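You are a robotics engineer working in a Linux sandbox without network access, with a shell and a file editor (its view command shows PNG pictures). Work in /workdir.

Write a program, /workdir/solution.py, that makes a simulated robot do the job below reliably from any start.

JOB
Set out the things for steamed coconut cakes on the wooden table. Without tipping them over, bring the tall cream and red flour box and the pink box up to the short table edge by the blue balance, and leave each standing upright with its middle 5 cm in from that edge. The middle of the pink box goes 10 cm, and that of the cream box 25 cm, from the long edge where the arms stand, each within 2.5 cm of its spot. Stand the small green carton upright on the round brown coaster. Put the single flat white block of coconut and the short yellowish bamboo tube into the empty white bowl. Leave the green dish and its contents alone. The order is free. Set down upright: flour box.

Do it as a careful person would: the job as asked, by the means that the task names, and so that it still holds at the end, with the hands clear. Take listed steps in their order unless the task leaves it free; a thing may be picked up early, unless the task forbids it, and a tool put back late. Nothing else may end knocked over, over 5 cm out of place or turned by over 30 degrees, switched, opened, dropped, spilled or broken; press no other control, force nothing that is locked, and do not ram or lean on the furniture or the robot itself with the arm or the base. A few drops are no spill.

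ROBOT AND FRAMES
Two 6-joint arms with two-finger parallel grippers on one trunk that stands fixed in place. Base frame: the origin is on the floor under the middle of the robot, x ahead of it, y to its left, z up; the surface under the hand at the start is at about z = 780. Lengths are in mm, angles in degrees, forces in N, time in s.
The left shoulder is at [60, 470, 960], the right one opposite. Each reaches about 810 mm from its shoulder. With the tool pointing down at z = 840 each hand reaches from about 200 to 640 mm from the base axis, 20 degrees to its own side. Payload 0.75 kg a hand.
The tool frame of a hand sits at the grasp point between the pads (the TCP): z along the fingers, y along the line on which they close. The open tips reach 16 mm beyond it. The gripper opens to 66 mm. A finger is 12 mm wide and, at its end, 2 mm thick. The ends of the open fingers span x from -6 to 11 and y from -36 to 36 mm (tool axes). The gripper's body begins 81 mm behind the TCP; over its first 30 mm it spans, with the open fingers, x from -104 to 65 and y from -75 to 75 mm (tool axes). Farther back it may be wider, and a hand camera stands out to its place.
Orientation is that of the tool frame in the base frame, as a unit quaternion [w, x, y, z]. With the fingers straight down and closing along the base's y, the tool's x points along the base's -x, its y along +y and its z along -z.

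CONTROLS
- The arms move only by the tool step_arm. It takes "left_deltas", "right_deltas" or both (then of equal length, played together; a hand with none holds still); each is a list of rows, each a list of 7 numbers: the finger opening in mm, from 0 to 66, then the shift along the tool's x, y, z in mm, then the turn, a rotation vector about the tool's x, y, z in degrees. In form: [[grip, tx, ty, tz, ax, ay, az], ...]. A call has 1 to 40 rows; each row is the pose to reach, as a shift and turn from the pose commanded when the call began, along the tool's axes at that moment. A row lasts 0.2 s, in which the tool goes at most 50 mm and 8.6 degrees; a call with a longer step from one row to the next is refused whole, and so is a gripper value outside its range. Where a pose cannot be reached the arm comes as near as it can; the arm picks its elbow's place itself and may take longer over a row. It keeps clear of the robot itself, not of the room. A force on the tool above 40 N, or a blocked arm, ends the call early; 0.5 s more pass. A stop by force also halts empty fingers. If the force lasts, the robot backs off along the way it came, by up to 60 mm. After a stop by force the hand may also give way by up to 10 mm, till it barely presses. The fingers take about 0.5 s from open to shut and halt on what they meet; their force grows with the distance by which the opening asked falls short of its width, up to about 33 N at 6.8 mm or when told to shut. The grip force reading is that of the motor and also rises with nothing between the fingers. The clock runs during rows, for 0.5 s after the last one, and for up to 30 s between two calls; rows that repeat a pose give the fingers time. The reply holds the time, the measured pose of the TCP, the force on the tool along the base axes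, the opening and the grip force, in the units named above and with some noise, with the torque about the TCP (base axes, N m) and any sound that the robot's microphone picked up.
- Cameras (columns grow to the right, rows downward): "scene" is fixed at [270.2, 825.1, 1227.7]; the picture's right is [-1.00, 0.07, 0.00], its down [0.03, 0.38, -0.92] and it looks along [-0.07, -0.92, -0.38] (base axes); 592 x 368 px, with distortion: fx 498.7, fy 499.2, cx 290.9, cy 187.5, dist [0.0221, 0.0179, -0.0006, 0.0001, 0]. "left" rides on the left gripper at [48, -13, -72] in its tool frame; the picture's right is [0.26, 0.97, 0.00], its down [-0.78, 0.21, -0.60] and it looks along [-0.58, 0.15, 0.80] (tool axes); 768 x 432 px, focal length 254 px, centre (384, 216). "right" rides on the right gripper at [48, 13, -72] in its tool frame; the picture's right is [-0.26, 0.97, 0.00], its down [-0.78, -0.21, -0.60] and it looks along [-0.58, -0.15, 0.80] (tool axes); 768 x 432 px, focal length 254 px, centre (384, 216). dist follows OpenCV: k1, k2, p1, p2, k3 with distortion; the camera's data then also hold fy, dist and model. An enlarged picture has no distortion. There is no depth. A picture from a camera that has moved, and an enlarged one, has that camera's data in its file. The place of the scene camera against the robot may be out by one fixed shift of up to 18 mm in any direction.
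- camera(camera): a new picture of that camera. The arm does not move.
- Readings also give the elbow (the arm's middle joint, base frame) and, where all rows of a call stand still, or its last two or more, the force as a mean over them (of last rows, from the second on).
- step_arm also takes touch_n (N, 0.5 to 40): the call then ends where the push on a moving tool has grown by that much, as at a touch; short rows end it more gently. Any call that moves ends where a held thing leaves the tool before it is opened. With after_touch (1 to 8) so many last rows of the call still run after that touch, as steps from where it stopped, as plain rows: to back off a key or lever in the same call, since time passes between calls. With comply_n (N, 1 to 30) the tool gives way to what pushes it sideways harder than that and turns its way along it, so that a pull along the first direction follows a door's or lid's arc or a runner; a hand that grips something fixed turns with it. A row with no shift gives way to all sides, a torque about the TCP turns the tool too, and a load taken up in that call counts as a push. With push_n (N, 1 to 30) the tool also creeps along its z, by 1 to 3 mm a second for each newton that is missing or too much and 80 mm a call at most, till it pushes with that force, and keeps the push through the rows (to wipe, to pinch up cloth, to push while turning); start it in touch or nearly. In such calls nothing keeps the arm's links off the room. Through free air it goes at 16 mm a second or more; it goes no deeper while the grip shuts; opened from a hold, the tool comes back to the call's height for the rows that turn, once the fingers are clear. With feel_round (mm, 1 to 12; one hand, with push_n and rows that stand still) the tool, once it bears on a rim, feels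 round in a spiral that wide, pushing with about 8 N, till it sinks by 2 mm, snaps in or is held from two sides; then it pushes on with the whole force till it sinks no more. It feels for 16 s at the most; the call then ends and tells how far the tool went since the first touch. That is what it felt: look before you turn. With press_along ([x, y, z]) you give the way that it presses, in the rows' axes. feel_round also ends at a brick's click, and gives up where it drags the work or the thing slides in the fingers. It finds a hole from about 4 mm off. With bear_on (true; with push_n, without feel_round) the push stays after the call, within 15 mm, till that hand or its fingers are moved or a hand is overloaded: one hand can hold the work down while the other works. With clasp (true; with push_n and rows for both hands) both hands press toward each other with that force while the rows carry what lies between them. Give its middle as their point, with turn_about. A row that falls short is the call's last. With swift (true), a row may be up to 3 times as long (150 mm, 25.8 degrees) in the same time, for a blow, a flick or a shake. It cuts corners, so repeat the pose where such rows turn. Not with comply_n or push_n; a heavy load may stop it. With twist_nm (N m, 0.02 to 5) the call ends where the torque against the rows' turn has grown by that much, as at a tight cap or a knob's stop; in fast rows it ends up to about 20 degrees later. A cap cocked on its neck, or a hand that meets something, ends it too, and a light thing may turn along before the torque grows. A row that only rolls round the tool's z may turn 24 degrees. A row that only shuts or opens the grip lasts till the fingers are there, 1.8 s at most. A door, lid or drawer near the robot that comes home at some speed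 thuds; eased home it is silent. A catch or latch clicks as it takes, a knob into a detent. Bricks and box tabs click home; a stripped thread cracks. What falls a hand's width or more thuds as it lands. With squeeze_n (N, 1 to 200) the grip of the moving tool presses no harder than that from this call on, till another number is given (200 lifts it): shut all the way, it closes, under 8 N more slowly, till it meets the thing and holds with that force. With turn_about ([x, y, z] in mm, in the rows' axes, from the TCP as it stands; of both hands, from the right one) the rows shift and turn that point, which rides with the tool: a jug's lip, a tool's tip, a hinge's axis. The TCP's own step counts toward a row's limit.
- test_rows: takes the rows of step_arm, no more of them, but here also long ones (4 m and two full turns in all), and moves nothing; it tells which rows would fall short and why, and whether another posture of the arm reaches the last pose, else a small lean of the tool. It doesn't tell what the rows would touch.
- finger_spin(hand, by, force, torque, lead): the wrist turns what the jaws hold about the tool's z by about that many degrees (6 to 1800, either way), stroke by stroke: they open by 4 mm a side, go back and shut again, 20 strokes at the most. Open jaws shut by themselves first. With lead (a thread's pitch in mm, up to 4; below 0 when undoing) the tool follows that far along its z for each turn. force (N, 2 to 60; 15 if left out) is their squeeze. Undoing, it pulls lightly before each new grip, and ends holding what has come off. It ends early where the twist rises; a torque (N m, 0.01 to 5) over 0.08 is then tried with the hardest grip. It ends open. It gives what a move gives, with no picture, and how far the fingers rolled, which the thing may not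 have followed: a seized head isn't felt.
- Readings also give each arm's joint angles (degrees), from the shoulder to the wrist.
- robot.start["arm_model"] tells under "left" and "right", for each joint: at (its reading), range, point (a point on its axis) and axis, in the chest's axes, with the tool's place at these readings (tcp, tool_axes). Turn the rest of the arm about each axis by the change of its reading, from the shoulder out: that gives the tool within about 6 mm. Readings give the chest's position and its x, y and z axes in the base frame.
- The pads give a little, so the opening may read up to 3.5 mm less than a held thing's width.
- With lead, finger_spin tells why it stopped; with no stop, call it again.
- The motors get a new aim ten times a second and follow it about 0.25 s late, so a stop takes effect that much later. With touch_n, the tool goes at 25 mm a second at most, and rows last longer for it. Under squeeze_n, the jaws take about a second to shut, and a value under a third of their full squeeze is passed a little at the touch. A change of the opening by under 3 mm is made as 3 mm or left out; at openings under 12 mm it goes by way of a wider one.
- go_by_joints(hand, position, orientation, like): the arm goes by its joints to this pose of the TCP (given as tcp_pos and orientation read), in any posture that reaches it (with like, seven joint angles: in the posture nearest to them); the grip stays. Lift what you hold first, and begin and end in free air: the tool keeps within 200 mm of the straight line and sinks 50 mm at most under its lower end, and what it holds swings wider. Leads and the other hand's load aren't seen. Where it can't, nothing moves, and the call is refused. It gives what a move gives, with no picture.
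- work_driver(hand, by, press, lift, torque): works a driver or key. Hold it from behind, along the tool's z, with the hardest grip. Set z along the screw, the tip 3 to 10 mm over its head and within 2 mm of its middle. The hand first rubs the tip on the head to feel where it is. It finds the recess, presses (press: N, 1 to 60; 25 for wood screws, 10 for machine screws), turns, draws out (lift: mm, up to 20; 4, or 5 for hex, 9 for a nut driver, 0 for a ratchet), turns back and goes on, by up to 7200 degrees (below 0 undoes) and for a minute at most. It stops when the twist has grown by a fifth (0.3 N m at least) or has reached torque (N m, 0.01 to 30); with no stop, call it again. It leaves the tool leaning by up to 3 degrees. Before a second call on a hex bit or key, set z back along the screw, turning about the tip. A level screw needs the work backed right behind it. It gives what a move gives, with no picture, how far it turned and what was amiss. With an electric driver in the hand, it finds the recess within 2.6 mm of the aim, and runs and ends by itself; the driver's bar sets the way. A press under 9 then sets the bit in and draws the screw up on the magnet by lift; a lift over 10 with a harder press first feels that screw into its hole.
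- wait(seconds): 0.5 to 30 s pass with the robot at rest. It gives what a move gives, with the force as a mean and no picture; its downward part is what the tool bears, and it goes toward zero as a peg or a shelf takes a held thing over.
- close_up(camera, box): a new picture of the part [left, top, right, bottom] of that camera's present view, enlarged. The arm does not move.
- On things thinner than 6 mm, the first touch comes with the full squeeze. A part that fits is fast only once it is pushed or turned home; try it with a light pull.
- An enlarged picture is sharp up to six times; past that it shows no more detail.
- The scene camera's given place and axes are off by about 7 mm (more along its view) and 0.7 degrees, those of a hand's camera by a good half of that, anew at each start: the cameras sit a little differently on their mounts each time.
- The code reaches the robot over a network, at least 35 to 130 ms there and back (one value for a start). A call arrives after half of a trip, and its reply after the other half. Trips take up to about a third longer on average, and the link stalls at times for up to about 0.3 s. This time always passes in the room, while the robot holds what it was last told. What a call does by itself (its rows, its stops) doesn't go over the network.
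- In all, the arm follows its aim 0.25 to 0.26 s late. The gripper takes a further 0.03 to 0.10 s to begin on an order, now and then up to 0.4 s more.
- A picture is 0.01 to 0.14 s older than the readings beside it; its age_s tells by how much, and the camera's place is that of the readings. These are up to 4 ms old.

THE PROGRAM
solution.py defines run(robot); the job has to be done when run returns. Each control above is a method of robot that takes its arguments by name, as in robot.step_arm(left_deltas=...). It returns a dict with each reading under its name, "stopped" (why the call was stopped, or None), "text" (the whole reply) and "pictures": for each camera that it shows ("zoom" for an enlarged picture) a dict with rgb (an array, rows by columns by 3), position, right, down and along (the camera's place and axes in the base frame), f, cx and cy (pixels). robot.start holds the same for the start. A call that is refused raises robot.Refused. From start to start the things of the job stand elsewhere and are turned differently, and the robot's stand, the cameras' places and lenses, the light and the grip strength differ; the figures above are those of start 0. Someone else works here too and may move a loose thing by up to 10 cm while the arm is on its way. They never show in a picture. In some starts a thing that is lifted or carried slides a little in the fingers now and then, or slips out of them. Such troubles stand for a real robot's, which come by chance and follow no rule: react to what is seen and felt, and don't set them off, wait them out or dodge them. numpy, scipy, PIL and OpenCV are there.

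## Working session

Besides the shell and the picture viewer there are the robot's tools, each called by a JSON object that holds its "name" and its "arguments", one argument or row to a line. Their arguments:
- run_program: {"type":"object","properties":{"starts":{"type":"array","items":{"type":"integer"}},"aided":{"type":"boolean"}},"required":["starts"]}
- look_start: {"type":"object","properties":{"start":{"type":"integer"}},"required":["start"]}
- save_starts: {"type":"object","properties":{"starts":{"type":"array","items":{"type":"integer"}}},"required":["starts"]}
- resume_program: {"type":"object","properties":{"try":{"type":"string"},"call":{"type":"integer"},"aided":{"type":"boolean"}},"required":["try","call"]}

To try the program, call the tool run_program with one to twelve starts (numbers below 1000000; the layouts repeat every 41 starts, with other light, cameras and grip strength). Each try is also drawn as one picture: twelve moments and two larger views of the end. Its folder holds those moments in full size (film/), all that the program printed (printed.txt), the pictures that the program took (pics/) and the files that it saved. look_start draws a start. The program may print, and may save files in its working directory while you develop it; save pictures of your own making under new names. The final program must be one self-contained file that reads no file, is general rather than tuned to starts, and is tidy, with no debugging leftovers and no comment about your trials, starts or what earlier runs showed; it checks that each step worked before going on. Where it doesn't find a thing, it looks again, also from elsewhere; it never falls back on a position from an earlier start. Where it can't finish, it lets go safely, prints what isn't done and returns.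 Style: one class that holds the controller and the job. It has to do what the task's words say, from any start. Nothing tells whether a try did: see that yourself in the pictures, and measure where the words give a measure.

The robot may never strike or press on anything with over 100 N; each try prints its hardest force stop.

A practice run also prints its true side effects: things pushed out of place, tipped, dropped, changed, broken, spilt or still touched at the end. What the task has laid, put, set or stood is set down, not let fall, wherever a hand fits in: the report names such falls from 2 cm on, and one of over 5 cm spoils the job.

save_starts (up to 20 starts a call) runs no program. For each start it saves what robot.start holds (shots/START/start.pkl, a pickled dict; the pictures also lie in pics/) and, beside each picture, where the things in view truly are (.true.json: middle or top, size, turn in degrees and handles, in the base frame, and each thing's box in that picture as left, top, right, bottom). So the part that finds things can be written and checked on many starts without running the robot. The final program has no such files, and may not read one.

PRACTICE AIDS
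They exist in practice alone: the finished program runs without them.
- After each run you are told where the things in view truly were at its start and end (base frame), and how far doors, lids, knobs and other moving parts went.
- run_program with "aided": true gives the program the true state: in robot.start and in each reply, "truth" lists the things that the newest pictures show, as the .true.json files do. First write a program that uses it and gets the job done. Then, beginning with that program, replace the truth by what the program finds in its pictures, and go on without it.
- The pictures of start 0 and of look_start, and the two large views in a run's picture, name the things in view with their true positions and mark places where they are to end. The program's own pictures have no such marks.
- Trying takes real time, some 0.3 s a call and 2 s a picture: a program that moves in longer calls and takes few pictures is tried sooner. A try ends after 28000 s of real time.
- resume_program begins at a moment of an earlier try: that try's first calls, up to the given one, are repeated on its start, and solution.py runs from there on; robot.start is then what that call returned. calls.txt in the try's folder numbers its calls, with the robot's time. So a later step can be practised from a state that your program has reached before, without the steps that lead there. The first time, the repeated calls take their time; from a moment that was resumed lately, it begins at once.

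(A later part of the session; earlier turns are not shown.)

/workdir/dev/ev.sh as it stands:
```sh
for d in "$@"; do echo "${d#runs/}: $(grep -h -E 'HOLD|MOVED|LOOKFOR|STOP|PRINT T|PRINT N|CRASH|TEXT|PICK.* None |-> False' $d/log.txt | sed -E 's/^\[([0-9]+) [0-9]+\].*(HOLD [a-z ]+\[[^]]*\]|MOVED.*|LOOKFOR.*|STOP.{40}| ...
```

{"name": "run_program", "arguments": {
  "starts": [123,124,126,127,128,159,160,161,162,163,157,149]
}}

```text
start 123: the program ran to its end; ended at 301 s after 255 calls; force stops 0; side effects: none; picture: runs/016_start123/film.png
truly, at the start (base frame, mm): jelly powder box middle [407.0, -155.0, 845.0], turned 0.0 degrees; rice flour box middle [555.0, -237.0, 870.0], turned 0.0 degrees; coconut milk carton middle [408.0, -66.0, 835.0], turned 10.0 degrees; coaster middle [284.0, -122.0, 783.0], turned -76.0 degrees; coconut piece middle [245.0, 268.0, 788.0], turned -164.0 degrees; egg bowl middle [369.0, 85.0, 816.0], turned 78.0 degrees; bamboo tube middle [230.0, -26.0, 815.0], turned 12.0 degrees; dumpling middle [390.0, 356.0, 799.0], turned 0.0 degrees; tempeh slice middle [610.0, 170.0, 791.0], turned 0.0 degrees; dumpling middle [323.0, 382.0, 801.0], turned -13.0 degrees; tempeh slice middle [610.0, 206.0, 791.0], turned 0.0 degrees; tempeh dish middle [610.0, 206.0, 795.0], turned 0.0 degrees
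truly, at the end (base frame, mm): jelly powder box middle [299.0, -299.0, 845.0], turned 0.0 degrees; wooden table top [625.0, 400.0, 780.0], turned 0.0 degrees; rice flour box middle [449.0, -300.0, 870.0], turned 0.0 degrees; coconut milk carton middle [284.0, -122.0, 841.0], turned 25.0 degrees; coaster middle [284.0, -121.0, 783.0], turned -76.0 degrees; coconut piece middle [368.0, 85.0, 803.0], turned 166.0 degrees; egg bowl middle [369.0, 85.0, 816.0], turned 78.0 degrees; bamboo tube middle [370.0, 85.0, 846.0], turned -3.0 degrees; dumpling middle [323.0, 382.0, 801.0], turned -13.0 degrees; dumpling middle [390.0, 356.0, 799.0], turned 0.0 degrees; dumpling tray middle [370.0, 416.0, 796.0], turned 0.0 degrees; dumpling middle [428.0, 416.0, 801.0], turned -22.0 degrees; balance weight plate middle [510.0, -500.0, 861.0], turned to 0.0 degrees (shut 0.0, open 12.0)
truly, parts that move: balance weight plate turns from 0 (shut) to 12 (open) degrees: 0 at the start, 0 to 0 on the way, 0 at the end; balance beam turns from 0 (shut) to 7 (open) degrees: -0 at the start, -0 to -0 on the way, -0 at the end; balance goods pan turns from 0 (shut) to 12 (open) degrees: 0 at the start, 0 to 0 on the way, 0 at the end
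Trouble: something has been moved.
All is set out.

start 124: the program ran to its end; ended at 264 s after 207 calls; force stops 0; side effects: none; picture: runs/016_start124/film.png
truly, at the start (base frame, mm): jelly powder box middle [279.0, -420.0, 845.0], turned 0.0 degrees; rice flour box middle [472.0, -383.0, 870.0], turned 0.0 degrees; coconut milk carton middle [500.0, -269.0, 835.0], turned -165.0 degrees; coaster middle [354.0, -267.0, 783.0], turned -162.0 degrees; coconut piece middle [248.0, -23.0, 788.0], turned 159.0 degrees; egg bowl middle [391.0, -103.0, 816.0], turned 104.0 degrees; bamboo tube middle [251.0, -85.0, 815.0], turned -2.0 degrees; balance weight plate middle [510.0, -600.0, 861.0], turned to 0.0 degrees (shut 0.0, open 12.0); dumpling middle [390.0, 176.0, 799.0], turned 0.0 degrees; dumpling middle [323.0, 202.0, 801.0], turned -13.0 degrees; dumpling tray middle [370.0, 236.0, 796.0], turned 0.0 degrees; dumpling middle [324.0, 270.0, 801.0], turned 85.0 degrees; dumpling middle [428.0, 236.0, 801.0], turned -22.0 degrees; dumpling middle [387.0, 286.0, 799.0], turned -28.0 degrees; balance beam middle [620.0, -600.0, 832.0], turned to -0.0 degrees (shut 0.0, open 7.0); tempeh slice middle [610.0, -10.0, 791.0], turned 0.0 degrees
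truly, at the end (base frame, mm): jelly powder box middle [300.0, -398.0, 845.0], turned 0.0 degrees; wooden table top [625.0, 300.0, 780.0], turned 0.0 degrees; rice flour box middle [451.0, -399.0, 870.0], turned 0.0 degrees; coconut milk carton middle [354.0, -267.0, 841.0], turned -165.0 degrees; coaster middle [354.0, -267.0, 783.0], turned -162.0 degrees; coconut piece middle [393.0, -102.0, 803.0], turned 159.0 degrees; egg bowl middle [391.0, -103.0, 816.0], turned 104.0 degrees; bamboo tube middle [392.0, -101.0, 846.0], turned -31.0 degrees; dumpling middle [324.0, 270.0, 801.0], turned 85.0 degrees; dumpling middle [387.0, 286.0, 799.0], turned -28.0 degrees; dumpling middle [323.0, 202.0, 801.0], turned -13.0 degrees; dumpling tray middle [370.0, 236.0, 796.0], turned 0.0 degrees; dumpling middle [390.0, 176.0, 799.0], turned 0.0 degrees; dumpling middle [428.0, 236.0, 801.0], turned -22.0 degrees
truly, parts that move: balance weight plate turns from 0 (shut) to 12 (open) degrees: 0 at the start, 0 to 0 on the way, 0 at the end; balance beam turns from 0 (shut) to 7 (open) degrees: -0 at the start, -0 to -0 on the way, -0 at the end; balance goods pan turns from 0 (shut) to 12 (open) degrees: 0 at the start, 0 to 0 on the way, 0 at the end
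Trouble: something has been moved.
All is set out.

start 126: the program ran to its end; ended at 283 s after 233 calls; force stops 0; side effects: none; picture: runs/016_start126/film.png
truly, at the start (base frame, mm): jelly powder box middle [380.0, -328.0, 845.0], turned 0.0 degrees; wooden table top [675.0, 400.0, 780.0], turned 0.0 degrees; rice flour box middle [537.0, -164.0, 870.0], turned 0.0 degrees; coconut milk carton middle [631.0, -87.0, 835.0], turned 174.0 degrees; coaster middle [326.0, -126.0, 783.0], turned 85.0 degrees; coconut piece middle [284.0, 225.0, 788.0], turned 61.0 degrees; egg bowl middle [465.0, 70.0, 816.0], turned 90.0 degrees; bamboo tube middle [281.0, 130.0, 815.0], turned 14.0 degrees; balance weight plate middle [560.0, -500.0, 861.0], turned to 0.0 degrees (shut 0.0, open 12.0); balance beam middle [670.0, -500.0, 832.0], turned to -0.0 degrees (shut 0.0, open 7.0); market balance middle [670.0, -500.0, 802.0], turned 0.0 degrees; balance goods pan middle [780.0, -500.0, 885.0], turned to 0.0 degrees (shut 0.0, open 12.0); dumpling middle [440.0, 352.0, 799.0], turned 0.0 degrees; dumpling middle [373.0, 378.0, 801.0], turned -13.0 degrees
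truly, at the end (base frame, mm): jelly powder box middle [350.0, -299.0, 845.0], turned 0.0 degrees; wooden table top [675.0, 400.0, 780.0], turned 0.0 degrees; rice flour box middle [494.0, -298.0, 870.0], turned 0.0 degrees; coconut milk carton middle [323.0, -126.0, 841.0], turned -156.0 degrees; coaster middle [326.0, -126.0, 783.0], turned 84.0 degrees; coconut piece middle [465.0, 67.0, 803.0], turned 106.0 degrees; egg bowl middle [465.0, 70.0, 816.0], turned 90.0 degrees; bamboo tube middle [465.0, 69.0, 846.0], turned 15.0 degrees; dumpling middle [373.0, 378.0, 801.0], turned -13.0 degrees; dumpling middle [374.0, 446.0, 801.0], turned 85.0 degrees; dumpling middle [440.0, 352.0, 799.0], turned 0.0 degrees; dumpling tray middle [420.0, 412.0, 796.0], turned 0.0 degrees; dumpling middle [437.0, 462.0, 799.0], turned -28.0 degrees; dumpling middle [478.0, 412.0, 801.0], turned -22.0 degrees; balance weight plate middle [560.0, -500.0, 861.0], turned to 0.0 degrees (shut 0.0, open 12.0)
truly, parts that move: balance weight plate turns from 0 (shut) to 12 (open) degrees: 0 at the start, 0 to 0 on the way, 0 at the end; balance beam turns from 0 (shut) to 7 (open) degrees: -0 at the start, -0 to -0 on the way, -0 at the end; balance goods pan turns from 0 (shut) to 12 (open) degrees: 0 at the start, 0 to 0 on the way, 0 at the end; tea urn tap turns from 0 (shut) to 55 (open) degrees: -0 at the start, -0 to -0 on the way, -0 at the end
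All is set out.

start 127: the program ran to its end; ended at 251 s after 218 calls; force stops 0; side effects: none; picture: runs/016_start127/film.png
truly, at the start (base frame, mm): jelly powder box middle [323.0, -384.0, 845.0], turned 0.0 degrees; wooden table top [625.0, 300.0, 780.0], turned 0.0 degrees; rice flour box middle [544.0, -419.0, 870.0], turned 0.0 degrees; coconut milk carton middle [517.0, -170.0, 835.0], turned -72.0 degrees; coaster middle [276.0, -218.0, 783.0], turned 28.0 degrees; coconut piece middle [250.0, 41.0, 788.0], turned -163.0 degrees; egg bowl middle [440.0, -43.0, 816.0], turned 0.0 degrees; bamboo tube middle [392.0, -159.0, 815.0], turned 158.0 degrees; dumpling middle [387.0, 337.0, 799.0], turned -28.0 degrees; dumpling middle [324.0, 321.0, 801.0], turned 85.0 degrees; bread slice middle [370.0, 630.0, 787.0]; dumpling middle [428.0, 287.0, 801.0], turned -22.0 degrees; dumpling tray middle [370.0, 287.0, 796.0], turned 0.0 degrees; dumpling middle [323.0, 253.0, 801.0], turned -13.0 degrees; dumpling middle [390.0, 227.0, 799.0], turned 0.0 degrees; coffee bean bowl middle [630.0, 580.0, 811.0], turned 0.0 degrees
truly, at the end (base frame, mm): jelly powder box middle [301.0, -399.0, 845.0], turned 0.0 degrees; wooden table top [625.0, 300.0, 780.0], turned 0.0 degrees; rice flour box middle [450.0, -399.0, 870.0], turned 0.0 degrees; coconut milk carton middle [276.0, -216.0, 841.0], turned -101.0 degrees; coaster middle [277.0, -218.0, 783.0], turned 28.0 degrees; coconut piece middle [443.0, -41.0, 803.0], turned -164.0 degrees; egg bowl middle [440.0, -43.0, 816.0], turned 0.0 degrees; bamboo tube middle [440.0, -43.0, 846.0], turned 165.0 degrees; dumpling middle [324.0, 321.0, 801.0], turned 85.0 degrees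; dumpling middle [323.0, 253.0, 801.0], turned -13.0 degrees; dumpling middle [387.0, 337.0, 799.0], turned -28.0 degrees; dumpling tray middle [370.0, 287.0, 796.0], turned 0.0 degrees; dumpling middle [390.0, 227.0, 799.0], turned 0.0 degrees; dumpling middle [428.0, 287.0, 801.0], turned -22.0 degrees
truly, parts that move: balance weight plate turns from 0 (shut) to 12 (open) degrees: 0 at the start, 0 to 0 on the way, 0 at the end; balance beam turns from 0 (shut) to 7 (open) degrees: -0 at the start, -0 to -0 on the way, -0 at the end; balance goods pan turns from 0 (shut) to 12 (open) degrees: 0 at the start, 0 to 0 on the way, 0 at the end
All is set out.

start 128: the program ran to its end; ended at 341 s after 263 calls; force stops 0; side effects: none; picture: runs/016_start128/film.png
truly, at the start (base frame, mm): jelly powder box middle [255.0, -273.0, 845.0], turned 0.0 degrees; wooden table top [625.0, 350.0, 780.0], turned 0.0 degrees; rice flour box middle [416.0, -252.0, 870.0], turned 0.0 degrees; coconut milk carton middle [464.0, -176.0, 835.0], turned -86.0 degrees; coaster middle [287.0, -165.0, 783.0], turned 4.0 degrees; coconut piece middle [369.0, 133.0, 788.0], turned -26.0 degrees; egg bowl middle [430.0, -38.0, 816.0], turned 87.0 degrees; bamboo tube middle [288.0, 70.0, 815.0], turned -80.0 degrees; balance weight plate middle [510.0, -550.0, 861.0], turned to 0.0 degrees (shut 0.0, open 12.0); dumpling middle [390.0, 240.0, 799.0], turned 0.0 degrees; dumpling middle [323.0, 266.0, 801.0], turned -13.0 degrees; balance beam middle [620.0, -550.0, 832.0], turned to -0.0 degrees (shut 0.0, open 7.0); dumpling tray middle [370.0, 300.0, 796.0], turned 0.0 degrees; tempeh slice middle [610.0, 54.0, 791.0], turned 0.0 degrees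; tempeh slice middle [610.0, 90.0, 791.0], turned 0.0 degrees; dumpling middle [428.0, 300.0, 801.0], turned -22.0 degrees
truly, at the end (base frame, mm): jelly powder box middle [311.0, -352.0, 845.0], turned 0.0 degrees; wooden table top [625.0, 350.0, 780.0], turned 0.0 degrees; rice flour box middle [450.0, -350.0, 870.0], turned 1.0 degrees; coconut milk carton middle [291.0, -164.0, 841.0], turned -100.0 degrees; coaster middle [287.0, -164.0, 783.0], turned 4.0 degrees; coconut piece middle [432.0, -40.0, 803.0], turned -58.0 degrees; egg bowl middle [430.0, -38.0, 816.0], turned 87.0 degrees; bamboo tube middle [434.0, -39.0, 846.0], turned -59.0 degrees; dumpling middle [324.0, 334.0, 801.0], turned 85.0 degrees; dumpling middle [323.0, 266.0, 801.0], turned -13.0 degrees; dumpling middle [387.0, 350.0, 799.0], turned -28.0 degrees; dumpling tray middle [370.0, 300.0, 796.0], turned 0.0 degrees; dumpling middle [390.0, 240.0, 799.0], turned 0.0 degrees; dumpling middle [428.0, 300.0, 801.0], turned -22.0 degrees; balance weight plate middle [510.0, -550.0, 861.0], turned to 0.0 degrees (shut 0.0, open 12.0)
truly, parts that move: balance weight plate turns from 0 (shut) to 12 (open) degrees: 0 at the start, 0 to 0 on the way, 0 at the end; balance beam turns from 0 (shut) to 7 (open) degrees: -0 at the start, -0 to -0 on the way, -0 at the end; balance goods pan turns from 0 (shut) to 12 (open) degrees: 0 at the start, 0 to 0 on the way, 0 at the end
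Trouble: something has been moved.
Trouble: the right arm has stopped: stopped in row 3 (right hand): the held thing left the tool; the commanded pose is now the measured one.
Trouble: the tube cannot be set down as planned.
All is set out.

start 159: the program ran to its end; ended at 252 s after 214 calls; force stops 0; side effects: none; picture: runs/016_start159/film.png
truly, at the start (base frame, mm): jelly powder box middle [348.0, -378.0, 845.0], turned 0.0 degrees; rice flour box middle [515.0, -368.0, 870.0], turned 0.0 degrees; coconut milk carton middle [467.0, -169.0, 835.0], turned -177.0 degrees; coaster middle [365.0, -86.0, 783.0], turned -36.0 degrees; coconut piece middle [292.0, 229.0, 788.0], turned -18.0 degrees; egg bowl middle [440.0, 61.0, 816.0], turned 0.0 degrees; bamboo tube middle [285.0, 43.0, 815.0], turned 72.0 degrees; tempeh slice middle [610.0, 145.0, 791.0], turned 0.0 degrees; dumpling middle [390.0, 331.0, 799.0], turned 0.0 degrees; tempeh slice middle [610.0, 181.0, 791.0], turned 0.0 degrees; tempeh dish middle [610.0, 181.0, 795.0], turned 0.0 degrees; dumpling middle [323.0, 357.0, 801.0], turned -13.0 degrees; tempeh slice middle [610.0, 217.0, 791.0], turned 0.0 degrees; dumpling tray middle [370.0, 391.0, 796.0], turned 0.0 degrees; dumpling middle [428.0, 391.0, 801.0], turned -22.0 degrees; balance weight plate middle [510.0, -550.0, 861.0], turned to 0.0 degrees (shut 0.0, open 12.0)
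truly, at the end (base frame, mm): jelly powder box middle [298.0, -350.0, 845.0], turned -1.0 degrees; rice flour box middle [446.0, -348.0, 870.0], turned 0.0 degrees; coconut milk carton middle [365.0, -85.0, 841.0], turned -163.0 degrees; coaster middle [367.0, -85.0, 783.0], turned -35.0 degrees; coconut piece middle [444.0, 58.0, 803.0], turned -18.0 degrees; egg bowl middle [440.0, 61.0, 816.0], turned 0.0 degrees; bamboo tube middle [439.0, 60.0, 846.0], turned 60.0 degrees; dumpling tray middle [370.0, 391.0, 796.0], turned 0.0 degrees; balance weight plate middle [510.0, -550.0, 861.0], turned to 0.0 degrees (shut 0.0, open 12.0)
truly, parts that move: balance weight plate turns from 0 (shut) to 12 (open) degrees: 0 at the start, 0 to 0 on the way, 0 at the end; balance beam turns from 0 (shut) to 7 (open) degrees: -0 at the start, -0 to -0 on the way, -0 at the end; balance goods pan turns from 0 (shut) to 12 (open) degrees: 0 at the start, 0 to 0 on the way, 0 at the end
All is set out.

start 160: the program ran to its end; ended at 271 s after 216 calls; force stops 0; side effects: none; picture: runs/016_start160/film.png
truly, at the start (base frame, mm): jelly powder box middle [260.0, -87.0, 845.0], turned 0.0 degrees; rice flour box middle [461.0, -250.0, 870.0], turned 0.0 degrees; coconut milk carton middle [569.0, -21.0, 835.0], turned -171.0 degrees; coaster middle [288.0, 7.0, 783.0], turned 74.0 degrees; coconut piece middle [306.0, 224.0, 788.0], turned 158.0 degrees; egg bowl middle [494.0, 150.0, 816.0], turned 0.0 degrees; bamboo tube middle [373.0, 121.0, 815.0], turned -170.0 degrees; tempeh slice middle [664.0, 234.0, 791.0], turned 0.0 degrees; dumpling middle [444.0, 420.0, 799.0], turned 0.0 degrees; balance weight plate middle [510.0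, -500.0, 861.0], turned to 0.0 degrees (shut 0.0, open 12.0); dumpling middle [377.0, 446.0, 801.0], turned -13.0 degrees; tempeh slice middle [664.0, 270.0, 791.0], turned 0.0 degrees
truly, at the end (base frame, mm): jelly powder box middle [301.0, -298.0, 845.0], turned 0.0 degrees; rice flour box middle [450.0, -300.0, 870.0], turned -1.0 degrees; coconut milk carton middle [288.0, 6.0, 841.0], turned -141.0 degrees; coaster middle [288.0, 7.0, 783.0], turned 74.0 degrees; coconut piece middle [499.0, 156.0, 803.0], turned 158.0 degrees; egg bowl middle [494.0, 150.0, 816.0], turned 0.0 degrees; bamboo tube middle [494.0, 149.0, 846.0], turned -173.0 degrees; dumpling middle [377.0, 446.0, 801.0], turned -13.0 degrees; dumpling middle [444.0, 420.0, 799.0], turned 0.0 degrees; dumpling tray middle [424.0, 480.0, 796.0], turned 0.0 degrees; balance weight plate middle [510.0, -500.0, 861.0], turned to 0.0 degrees (shut 0.0, open 12.0); dumpling middle [441.0, 530.0, 799.0], turned -28.0 degrees; dumpling middle [482.0, 480.0, 801.0], turned -22.0 degrees
truly, parts that move: balance weight plate turns from 0 (shut) to 12 (open) degrees: 0 at the start, 0 to 0 on the way, 0 at the end; balance beam turns from 0 (shut) to 7 (open) degrees: -0 at the start, -0 to -0 on the way, -0 at the end; balance goods pan turns from 0 (shut) to 12 (open) degrees: 0 at the start, 0 to 0 on the way, 0 at the end
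All is set out.

start 161: the program ran to its end; ended at 302 s after 246 calls; force stops 0; side effects: none; picture: runs/016_start161/film.png
truly, at the start (base frame, mm): jelly powder box middle [363.0, -264.0, 845.0], turned 0.0 degrees; wooden table top [625.0, 350.0, 780.0], turned 0.0 degrees; rice flour box middle [516.0, -201.0, 870.0], turned 0.0 degrees; coconut milk carton middle [539.0, -37.0, 835.0], turned 56.0 degrees; coaster middle [333.0, -93.0, 783.0], turned -93.0 degrees; coconut piece middle [534.0, 261.0, 788.0], turned 83.0 degrees; egg bowl middle [451.0, 101.0, 816.0], turned 168.0 degrees; bamboo tube middle [246.0, 93.0, 815.0], turned -156.0 degrees; dumpling middle [473.0, 370.0, 799.0], turned 0.0 degrees; dumpling middle [406.0, 396.0, 801.0], turned -13.0 degrees; balance weight plate middle [510.0, -550.0, 861.0], turned to 0.0 degrees (shut 0.0, open 12.0); tempeh slice middle [693.0, 184.0, 791.0], turned 0.0 degrees
truly, at the end (base frame, mm): jelly powder box middle [300.0, -348.0, 845.0], turned 0.0 degrees; wooden table top [625.0, 350.0, 780.0], turned 0.0 degrees; rice flour box middle [460.0, -350.0, 870.0], turned 0.0 degrees; coconut milk carton middle [333.0, -93.0, 841.0], turned 55.0 degrees; coaster middle [333.0, -93.0, 783.0], turned -93.0 degrees; coconut piece middle [450.0, 100.0, 803.0], turned 95.0 degrees; egg bowl middle [451.0, 101.0, 816.0], turned 168.0 degrees; bamboo tube middle [497.0, 108.0, 839.0], turned 163.0 degrees; dumpling middle [406.0, 396.0, 801.0], turned -13.0 degrees; dumpling middle [473.0, 370.0, 799.0], turned 0.0 degrees; dumpling tray middle [453.0, 430.0, 796.0], turned 0.0 degrees; balance weight plate middle [510.0, -550.0, 861.0], turned to 0.0 degrees (shut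 0.0, open 12.0)
truly, parts that move: balance weight plate turns from 0 (shut) to 12 (open) degrees: 0 at the start, 0 to 0 on the way, 0 at the end; balance beam turns from 0 (shut) to 7 (open) degrees: -0 at the start, -0 to -0 on the way, -0 at the end; balance goods pan turns from 0 (shut) to 12 (open) degrees: 0 at the start, 0 to 0 on the way, 0 at the end
Trouble: the coconut has slipped out.
Trouble: the left arm has stopped: stopped in row 1 (left hand): the held thing left the tool; the commanded pose is now the measured one.
Trouble: a finger has landed on the coconut.
Trouble: the tube has slipped out.
Not in place: tube.

start 162: the program ran to its end; ended at 267 s after 207 calls; force stops 0; side effects: none; picture: runs/016_start162/film.png
truly, at the start (base frame, mm): jelly powder box middle [251.0, -273.0, 845.0], turned 0.0 degrees; wooden table top [625.0, 300.0, 780.0], turned 0.0 degrees; rice flour box middle [408.0, -306.0, 870.0], turned 0.0 degrees; coconut milk carton middle [548.0, -123.0, 835.0], turned 178.0 degrees; coaster middle [345.0, -99.0, 783.0], turned -18.0 degrees; coconut piece middle [284.0, 184.0, 788.0], turned -63.0 degrees; egg bowl middle [405.0, 50.0, 816.0], turned 0.0 degrees; bamboo tube middle [272.0, 64.0, 815.0], turned 113.0 degrees; balance weight plate middle [510.0, -600.0, 861.0], turned to 0.0 degrees (shut 0.0, open 12.0); dumpling middle [355.0, 320.0, 799.0], turned 0.0 degrees; tempeh slice middle [575.0, 134.0, 791.0], turned 0.0 degrees; dumpling middle [288.0, 346.0, 801.0], turned -13.0 degrees; tempeh slice middle [575.0, 170.0, 791.0], turned 0.0 degrees; tempeh dish middle [575.0, 170.0, 795.0], turned 0.0 degrees; tempeh slice middle [575.0, 206.0, 791.0], turned 0.0 degrees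; dumpling tray middle [335.0, 380.0, 796.0], turned 0.0 degrees
truly, at the end (base frame, mm): jelly powder box middle [300.0, -398.0, 845.0], turned 0.0 degrees; wooden table top [625.0, 300.0, 780.0], turned 0.0 degrees; rice flour box middle [449.0, -398.0, 870.0], turned 0.0 degrees; coconut milk carton middle [345.0, -99.0, 841.0], turned -153.0 degrees; coaster middle [345.0, -99.0, 783.0], turned -18.0 degrees; coconut piece middle [405.0, 51.0, 803.0], turned -64.0 degrees; egg bowl middle [405.0, 50.0, 816.0], turned 0.0 degrees; bamboo tube middle [405.0, 49.0, 846.0], turned 112.0 degrees; dumpling middle [355.0, 320.0, 799.0], turned 0.0 degrees; dumpling tray middle [335.0, 380.0, 796.0], turned 0.0 degrees
truly, parts that move: balance weight plate turns from 0 (shut) to 12 (open) degrees: 0 at the start, 0 to 0 on the way, 0 at the end; balance beam turns from 0 (shut) to 7 (open) degrees: -0 at the start, -0 to -0 on the way, -0 at the end; balance goods pan turns from 0 (shut) to 12 (open) degrees: 0 at the start, 0 to 0 on the way, 0 at the end
All is set out.

start 163: the program ran to its end; ended at 280 s after 217 calls; force stops 0; side effects: none; picture: runs/016_start163/film.png
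truly, at the start (base frame, mm): jelly powder box middle [256.0, -327.0, 845.0], turned 0.0 degrees; rice flour box middle [466.0, -321.0, 870.0], turned 0.0 degrees; coconut milk carton middle [560.0, -143.0, 835.0], turned -122.0 degrees; coaster middle [282.0, -126.0, 783.0], turned -31.0 degrees; coconut piece middle [240.0, 207.0, 788.0], turned -137.0 degrees; egg bowl middle [440.0, 37.0, 816.0], turned 0.0 degrees; bamboo tube middle [315.0, 2.0, 815.0], turned 126.0 degrees; balance weight plate middle [510.0, -500.0, 861.0], turned to 0.0 degrees (shut 0.0, open 12.0); dumpling middle [390.0, 307.0, 799.0], turned 0.0 degrees; dumpling middle [323.0, 333.0, 801.0], turned -13.0 degrees; tempeh slice middle [610.0, 121.0, 791.0], turned 0.0 degrees; tempeh slice middle [610.0, 157.0, 791.0], turned 0.0 degrees; tempeh dish middle [610.0, 157.0, 795.0], turned 0.0 degrees
truly, at the end (base frame, mm): jelly powder box middle [300.0, -297.0, 845.0], turned 0.0 degrees; rice flour box middle [450.0, -300.0, 870.0], turned 0.0 degrees; coconut milk carton middle [280.0, -126.0, 841.0], turned -62.0 degrees; coaster middle [283.0, -125.0, 783.0], turned -31.0 degrees; coconut piece middle [438.0, 38.0, 803.0], turned -78.0 degrees; egg bowl middle [437.0, 37.0, 816.0], turned 0.0 degrees; bamboo tube middle [394.0, 26.0, 836.0], turned 106.0 degrees; dumpling middle [390.0, 307.0, 799.0], turned 0.0 degrees; dumpling tray middle [370.0, 367.0, 796.0], turned 0.0 degrees; balance weight plate middle [510.0, -500.0, 861.0], turned to 0.0 degrees (shut 0.0, open 12.0)
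truly, parts that move: balance weight plate turns from 0 (shut) to 12 (open) degrees: 0 at the start, 0 to 0 on the way, 0 at the end; balance beam turns from 0 (shut) to 7 (open) degrees: -0 at the start, -0 to -0 on the way, -0 at the end; balance goods pan turns from 0 (shut) to 12 (open) degrees: 0 at the start, 0 to 0 on the way, 0 at the end
Trouble: the tube has slipped out.
All is set out.

start 157: the program ran to its end; ended at 373 s after 301 calls; force stops 0; side effects: none; picture: runs/016_start157/film.png
truly, at the start (base frame, mm): jelly powder box middle [275.0, -366.0, 845.0], turned 0.0 degrees; wooden table top [625.0, 350.0, 780.0], turned 0.0 degrees; rice flour box middle [462.0, -287.0, 870.0], turned 0.0 degrees; coconut milk carton middle [584.0, -212.0, 835.0], turned 114.0 degrees; coaster middle [393.0, -178.0, 783.0], turned -152.0 degrees; coconut piece middle [345.0, 133.0, 788.0], turned -10.0 degrees; egg bowl middle [367.0, -7.0, 816.0], turned -104.0 degrees; bamboo tube middle [240.0, 21.0, 815.0], turned 1.0 degrees; balance weight plate middle [510.0, -550.0, 861.0], turned to 0.0 degrees (shut 0.0, open 12.0); dumpling middle [390.0, 255.0, 799.0], turned 0.0 degrees; dumpling middle [323.0, 281.0, 801.0], turned -13.0 degrees; balance beam middle [620.0, -550.0, 832.0], turned to -0.0 degrees (shut 0.0, open 7.0); tempeh slice middle [610.0, 69.0, 791.0], turned 0.0 degrees; dumpling tray middle [370.0, 315.0, 796.0], turned 0.0 degrees; tempeh slice middle [610.0, 105.0, 791.0], turned 0.0 degrees; tempeh dish middle [610.0, 105.0, 795.0], turned 0.0 degrees
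truly, at the end (base frame, mm): jelly powder box middle [300.0, -350.0, 845.0], turned 0.0 degrees; wooden table top [625.0, 350.0, 780.0], turned 0.0 degrees; rice flour box middle [451.0, -351.0, 870.0], turned 0.0 degrees; coconut milk carton middle [397.0, -177.0, 841.0], turned -141.0 degrees; coaster middle [393.0, -178.0, 783.0], turned -152.0 degrees; coconut piece middle [367.0, -8.0, 803.0], turned -24.0 degrees; egg bowl middle [367.0, -7.0, 816.0], turned -104.0 degrees; bamboo tube middle [368.0, -7.0, 846.0], turned 0.0 degrees; dumpling middle [324.0, 349.0, 801.0], turned 85.0 degrees; dumpling middle [323.0, 281.0, 801.0], turned -13.0 degrees; dumpling middle [387.0, 365.0, 799.0], turned -28.0 degrees; dumpling tray middle [370.0, 315.0, 796.0], turned 0.0 degrees; dumpling middle [390.0, 255.0, 799.0], turned 0.0 degrees; dumpling middle [428.0, 315.0, 801.0], turned -22.0 degrees; balance weight plate middle [510.0, -550.0, 861.0], turned to 0.0 degrees (shut 0.0, open 12.0)
truly, parts that move: balance weight plate turns from 0 (shut) to 12 (open) degrees: 0 at the start, 0 to 0 on the way, 0 at the end; balance beam turns from 0 (shut) to 7 (open) degrees: -0 at the start, -0 to -0 on the way, -0 at the end; balance goods pan turns from 0 (shut) to 12 (open) degrees: 0 at the start, 0 to 0 on the way, 0 at the end
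All is set out.

start 149: the program ran to its end; ended at 250 s after 194 calls; force stops 0; side effects: none; picture: runs/016_start149/film.png
truly, at the start (base frame, mm): jelly powder box middle [275.0, -429.0, 845.0], turned 0.0 degrees; rice flour box middle [425.0, -416.0, 870.0], turned 0.0 degrees; coconut milk carton middle [429.0, -278.0, 835.0], turned -167.0 degrees; coaster middle [248.0, -215.0, 783.0], turned 143.0 degrees; coconut piece middle [434.0, -3.0, 788.0], turned -35.0 degrees; egg bowl middle [464.0, -141.0, 816.0], turned 0.0 degrees; bamboo tube middle [353.0, -19.0, 815.0], turned 5.0 degrees; balance weight plate middle [510.0, -600.0, 861.0], turned to 0.0 degrees (shut 0.0, open 12.0); dumpling middle [387.0, 295.0, 799.0], turned -28.0 degrees; bread slice middle [370.0, 630.0, 787.0]; dumpling middle [324.0, 279.0, 801.0], turned 85.0 degrees; dumpling middle [428.0, 245.0, 801.0], turned -22.0 degrees; dumpling tray middle [370.0, 245.0, 796.0], turned 0.0 degrees; coffee bean bowl middle [630.0, 580.0, 811.0], turned 0.0 degrees; balance beam middle [620.0, -600.0, 832.0], turned to -0.0 degrees (shut 0.0, open 7.0); dumpling middle [323.0, 211.0, 801.0], turned -13.0 degrees
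truly, at the end (base frame, mm): jelly powder box middle [300.0, -398.0, 845.0], turned 0.0 degrees; wooden table top [625.0, 300.0, 780.0], turned 0.0 degrees; rice flour box middle [448.0, -397.0, 870.0], turned 0.0 degrees; coconut milk carton middle [248.0, -214.0, 841.0], turned -152.0 degrees; coaster middle [248.0, -215.0, 783.0], turned 143.0 degrees; coconut piece middle [372.0, -138.0, 803.0], turned -35.0 degrees; egg bowl middle [369.0, -141.0, 816.0], turned -1.0 degrees; bamboo tube middle [370.0, -140.0, 846.0], turned 5.0 degrees; dumpling middle [324.0, 279.0, 801.0], turned 85.0 degrees; dumpling middle [387.0, 295.0, 799.0], turned -28.0 degrees; dumpling middle [323.0, 211.0, 801.0], turned -13.0 degrees; dumpling tray middle [370.0, 245.0, 796.0], turned 0.0 degrees; dumpling middle [390.0, 185.0, 799.0], turned 0.0 degrees; dumpling middle [428.0, 245.0, 801.0], turned -22.0 degrees
truly, parts that move: balance weight plate turns from 0 (shut) to 12 (open) degrees: 0 at the start, 0 to 0 on the way, 0 at the end; balance beam turns from 0 (shut) to 7 (open) degrees: -0 at the start, -0 to -0 on the way, -0 at the end; balance goods pan turns from 0 (shut) to 12 (open) degrees: 0 at the start, 0 to 0 on the way, 0 at the end
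Trouble: something has been moved.
All is set out.
```

```bash
cd /workdir && sh dev/ev.sh runs/016_*; echo; sed -n '/PICK coconut/,$p' runs/016_start161/log.txt | cut -c1-230
```

```text
016_start123: 50 HOLD pink box [-1.4 -0. 4.9];78 HOLD flour box [16.5 -0. 9.2];78 MOVED ['flour box'];84 HOLD flour box [ 3.9 -0.3 20.7];84 MOVED ['flour box'];90 HOLD flour box [-27.4 0. 13.8];90 MOVED ['flour box'];110 MOVED ['flour box'];110 PRINT Trouble: something has been moved.;125 HOLD flour box [-2.1 0. -1. ]; 0.9 0.95 
016_start124: 161 MOVED ['tube'];161 PRINT Trouble: something has been moved.;179 HOLD tube [-0.8 -0. -2.1]; 0.93 0.97 
016_start126: 75 HOLD flour box [-0.7 -0. 5.1];133 MOVED ['coaster'];133 LOOKFOR coaster;211 HOLD tube [ 1.3 -0. 4.9]; 0.92 0.91 
016_start127:  0.9 0.92 
016_start128: 41 HOLD pink box [10.6 -0. -6.9];41 MOVED ['pink box'];62 MOVED ['pink box'];74 HOLD flour box [ 2. -0. -3.];120 HOLD carton [-0. -0. -4.];134 MOVED ['tube'];144 MOVED ['coconut'];144 PRINT Trouble: something has been moved.;144 LOOKFOR coconut;205 STOP stopped in row 3 (right hand): the held;205 PRINT Trouble: the right arm has stopped: stopped in row 3 (right hand): the held thing left the tool; the commanded pose is now the measured one.;207 HOLD tube [ 9.3 0. 14.9];207 MOVED ['tube'];211 PRINT Trouble: the tube cannot be set down as planned.; 0.89 0.92 
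016_start149: 38 HOLD pink box [1.8 0. 6.7];120 MOVED ['bowl'];120 PRINT Trouble: something has been moved.; 0.86 0.96 
016_start157: 159 PICK flour;175 HOLD flour box [-2. -0. -1.]; 0.88 0.97 
016_start159: 72 HOLD flour box [-3. -0. -1.];183 HOLD tube [ 5.7 0. 18.6];183 MOVED ['tube']; 0.91 0.97 
016_start160:  0.91 0.97 
016_start161: 75 HOLD flour box [ 9.4 -0. -5.8];75 MOVED ['flour box'];96 MOVED ['flour box'];152 STOP stopped in row 4 (left hand): the held ;152 PRINT Trouble: the coconut has slipped out.;153 STOP stopped in row 1 (left hand): the held ;153 PRINT Trouble: the left arm has stopped: stopped in row 1 (left hand): the held thing left the tool; the commanded pose is now the measured one.;155 LOOKFOR coconut;168 PRINT Trouble: a finger has landed on the coconut.;231 STOP stopped in row 1 (left hand): the held ;231 PRINT Trouble: the tube has slipped out.;235 LOOKFOR tube;246 PRINT Not in place: tube.; 0.91 
016_start162: 104 HOLD carton [-0.1 -0. -2.2]; 0.89 0.95 
016_start163: 205 STOP stopped in row 4 (left hand): the held ;205 PRINT Trouble: the tube has slipped out.;209 LOOKFOR tube; 0.9 

[135 158] PICK coconut left [534.5 261.3 800.3 -97.6   5. ] -> [452.9 103.  815.5 -82.6   5. ] bowl w40.0 c11
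[139 167]   look l [ 338.3  313.5 1026.1  -33.5   -0.3] res [-0.5  0.2 -0.2  0.  -0.1 -0.1] | coconut   | coco1.0:0.74 
[142 171]   look l [445.7 283.9 933.8 -68.6   2.8] res [-0.4 -0.6 -0.7  0.  -0.1  0. ] | coconut   | coco0.9:0.70 
[145 174]   look l [535.4 263.3 861.3 -97.5   4.9] res [ 0.  -0.1 -0.3  0.   0.   0. ] | coconut   | dish0.4:0.70 coco1.0:0.89 
[148 176]   look l [537.5 262.5 825.6 -98.1   5. ] res [-0.2 -0.2 -0.1  0.  -0.3 -0.2] | coconut   | dish0.3:0.69 coco1.0:0.87 
[151 181]   grip 0 -> 39.7 9.1 [536.2 259.9 799.6 -98.    4.6]
[152 183] STOP stopped in row 4 (left hand): the held thing left the tool; the commanded pose is now the measured one
[152 183] PRINT Trouble: the coconut has slipped out.
[153 184] STOP stopped in row 1 (left hand): the held thing left the tool; the commanded pose is now the measured one
[153 184] PRINT Trouble: the left arm has stopped: stopped in row 1 (left hand): the held thing left the tool; the commanded pose is now the measured one.
[155 185]   look l [537.8 258.6 827.7 -98.2   4.7] res [ 0.3  0.2 -0.4  0.2  0.  -0.1] | coconut   | coco0.7:0.57 
[155 185] LOOKFOR coconut
[158 189]   look l [ 329.6  270.9 1050.1  -43.3   26. ] res [ 0.   0.1  0.3 -0.1 -0.   0.2] | None   | coco1.0:0.62 
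[158 189]   -> True [534.5 260.6 788. ] 
[158 189] PICK coconut left [534.6 261.3 800.5 -99.3   5. ] -> [452.7 102.6 815.5 -69.3   5. ] bowl w40.0 c11
[161 195]   look l [431.3 270.2 954.2 -71.1  15.3] res [ 0.1 -0.3 -0.4 -0.1  0.   0.1] | coconut   | coco1.0:0.70 coas0.6:0.65 
[164 198]   look l [536.1 267.5 860.3 -99.5   5. ] res [ 0.2  0.  -0.2  0.1  0.  -0.1] | coconut   | coco0.7:0.92 
[167 201]   look l [ 535.8  262.7  825.2 -101.4    4.6] res [ 0.2  0.1  0.1  0.1  0.  -0.1] | coconut   | coco0.6:0.96 
[168 202] PRINT Trouble: a finger has landed on the coconut.
[170 205]   grip 66.0 -> 65.9 0.1 [ 538.   266.4  867.4 -101.5    4.9]
[172 206]   look l [ 538.4  266.1  867.7 -101.5    5.1] res [ 0.4 -0.1  0.1 -0.   0.2 -0. ] | coconut   | coco1.0:0.88 
[172 206] PICK coconut left [ 535.9  261.6  800.3 -101.1    5. ] -> [452.9 102.6 815.5 -86.1   5. ] bowl w40.0 c11
[175 211]   look l [ 536.4  268.1  860.4 -101.     4.9] res [ 0.4 -0.2 -0.3 -0.1  0.1  0.1] | coconut   | coco1.0:0.87 
[178 214]   look l [ 535.1  262.3  824.5 -101.2    4.5] res [-0.4 -0.3  0.4  0.  -0.2 -0. ] | coconut   | dish0.3:0.69 coco1.0:0.88 
[181 220]   grip 0 -> 39.7 9.2 [ 535.4  261.9  798.1 -101.3    4.9]
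[184 222]   look l [ 535.2  261.8  822.6 -101.6    5.1] res [-0.1 -0.4  0.2 -0.1 -0.  -0.1] | None  | held  w39.7 | dish0.3:0.65 
[187 226]   look l [513.9 223.9 885.7 -93.8   4.9] res [ 0.5  0.2 -0.8 -0.2 -0.   0. ] | bowl  | held  w39.7 | bowl0.3:0.99 
[190 229]   look l [478.3 160.2 897.7 -91.4   4.6] res [ 0.2  0.1 -0.2 -0.2 -0.   0. ] | bowl  | held  w39.7 | bowl0.5:1.00 
[193 232]   look l [451.9 103.1 889.3 -86.1   4.7] res [ 0.1  0.2  0.1 -0.1 -0.1 -0.1] | bowl  | held  w39.5 | bowl0.5:1.00 dish0.3:0.69 coco1.0:0.60 
[201 239]   lowered [ 0.1 -0.6  1.4  0.3  0.3] [13.5, -12.5, 8.0]
[202 240]   grip 56.0 -> 55.7 0.1 [453.3 102.5 814.5 -85.8   5.3]
[204 244]   grip 66.0 -> 65.5 0.1 [453.2 109.8 914.2 -85.9   5.7]
[206 245]   look l [453.4 110.  915.1 -85.8   5.7] res [ 0.2  0.2  0.3 -0.1 -0.1  0.1] | coconut   | coco1.0:0.84 
[206 245]   inbowl coconut [1.0, 0.91]
[206 245] PICK tube left [248.   93.9 837.3 -60.    0. ] -> [453.6 102.  868.  -60.    0. ] bowl w40.0 c5
[209 253]   look l [335.4 100.8 914.8 -70.9   2. ] res [ 0.2  0.2  1.2  0.1  0.  -0.1] | tube   | tube0.7:0.95 
[212 255]   look l [246.8  94.1 913.4 -60.   -0. ] res [-0.4  0.2  0.9  0.  -0.1 -0. ] | tube   | tube1.0:0.94 
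[215 258]   look l [247.4  96.9 878.6 -59.8  -0.4] res [-0.8  0.5 -0.2  0.  -0.2 -0.1] | tube   | tube1.0:0.96 
[218 263]   grip 0 -> 40.1 9.1 [248.9  96.4 833.8 -60.   -0.1]
[221 265]   look l [248.   96.6 856.9 -60.   -0.1] res [-0.8  0.3  0.3  0.  -0.1  0. ] | None  | held  w40.1 |  
[224 270]   look l [308.5  89.3 904.2 -53.3  -0. ] res [-0.3  0.   0.9 -0.1  0.   0. ] | bowl  | held  w40.1 | bowl0.4:0.94 
[227 273]   look l [374.7  96.5 938.9 -54.1  -0.4] res [ 0.1  0.6  0.8 -0.   0.1  0. ] | bowl  | held  w40.1 | bowl0.4:1.00 
[230 275]   look l [452.6 103.4 940.4 -60.    0.4] res [ 0.2  0.7 -0.1 -0.1  0.2  0.1] | bowl  | held  w39.9 | bowl0.4:0.99 
[231 278] STOP stopped in row 1 (left hand): the held thing left the tool; the commanded pose is now the measured one
[231 278] PRINT Trouble: the tube has slipped out.
[233 282]   grip 66.0 -> 65.5 0.1 [ 445.1  108.5 1055.7  -61.     0.6]
[235 283]   look l [ 445.1  108.8 1055.7  -60.9    0.8] res [ 0.3  0.8 -0.2 -0.2  0.2  0.2] | tube   | tube1.0:0.14 
[235 283] LOOKFOR tube
[238 286]   look l [ 349.9  181.7 1070.   -62.9   23.2] res [ 0.3  0.2  0.3 -0.2  0.   0. ] | None   | tube1.0:0.07 coco1.0:0.63 
[238 286]   -> True [528.6  93.3 800. ] 
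[242 295]   look r [ 323.4 -107.5 1085.6    9.5    8.5] res [-0.3  0.5  0.1 -0.   0.1  0. ] | None   |  
[245 299]   look r [ 316.3 -206.8 1079.1   -3.8   -0.4] res [-0.4  0.4  0.  -0.1 -0.  -0. ] | None   | coco1.0:0.58 
[246 302] PRINT Not in place: tube.
[246 302] END {'pink box': [302.0, -349.0, 845.0], 'flour box': [463.0, -350.0, 870.0], 'carton': [335.0, -92.0, 841.0], 'bowl': [453.0, 102.0, 816.0], 'dish': [692.0, 220.0, 795.0], 'tray': [455.0, 430.0, 795.0], 'steamer': [733.
```

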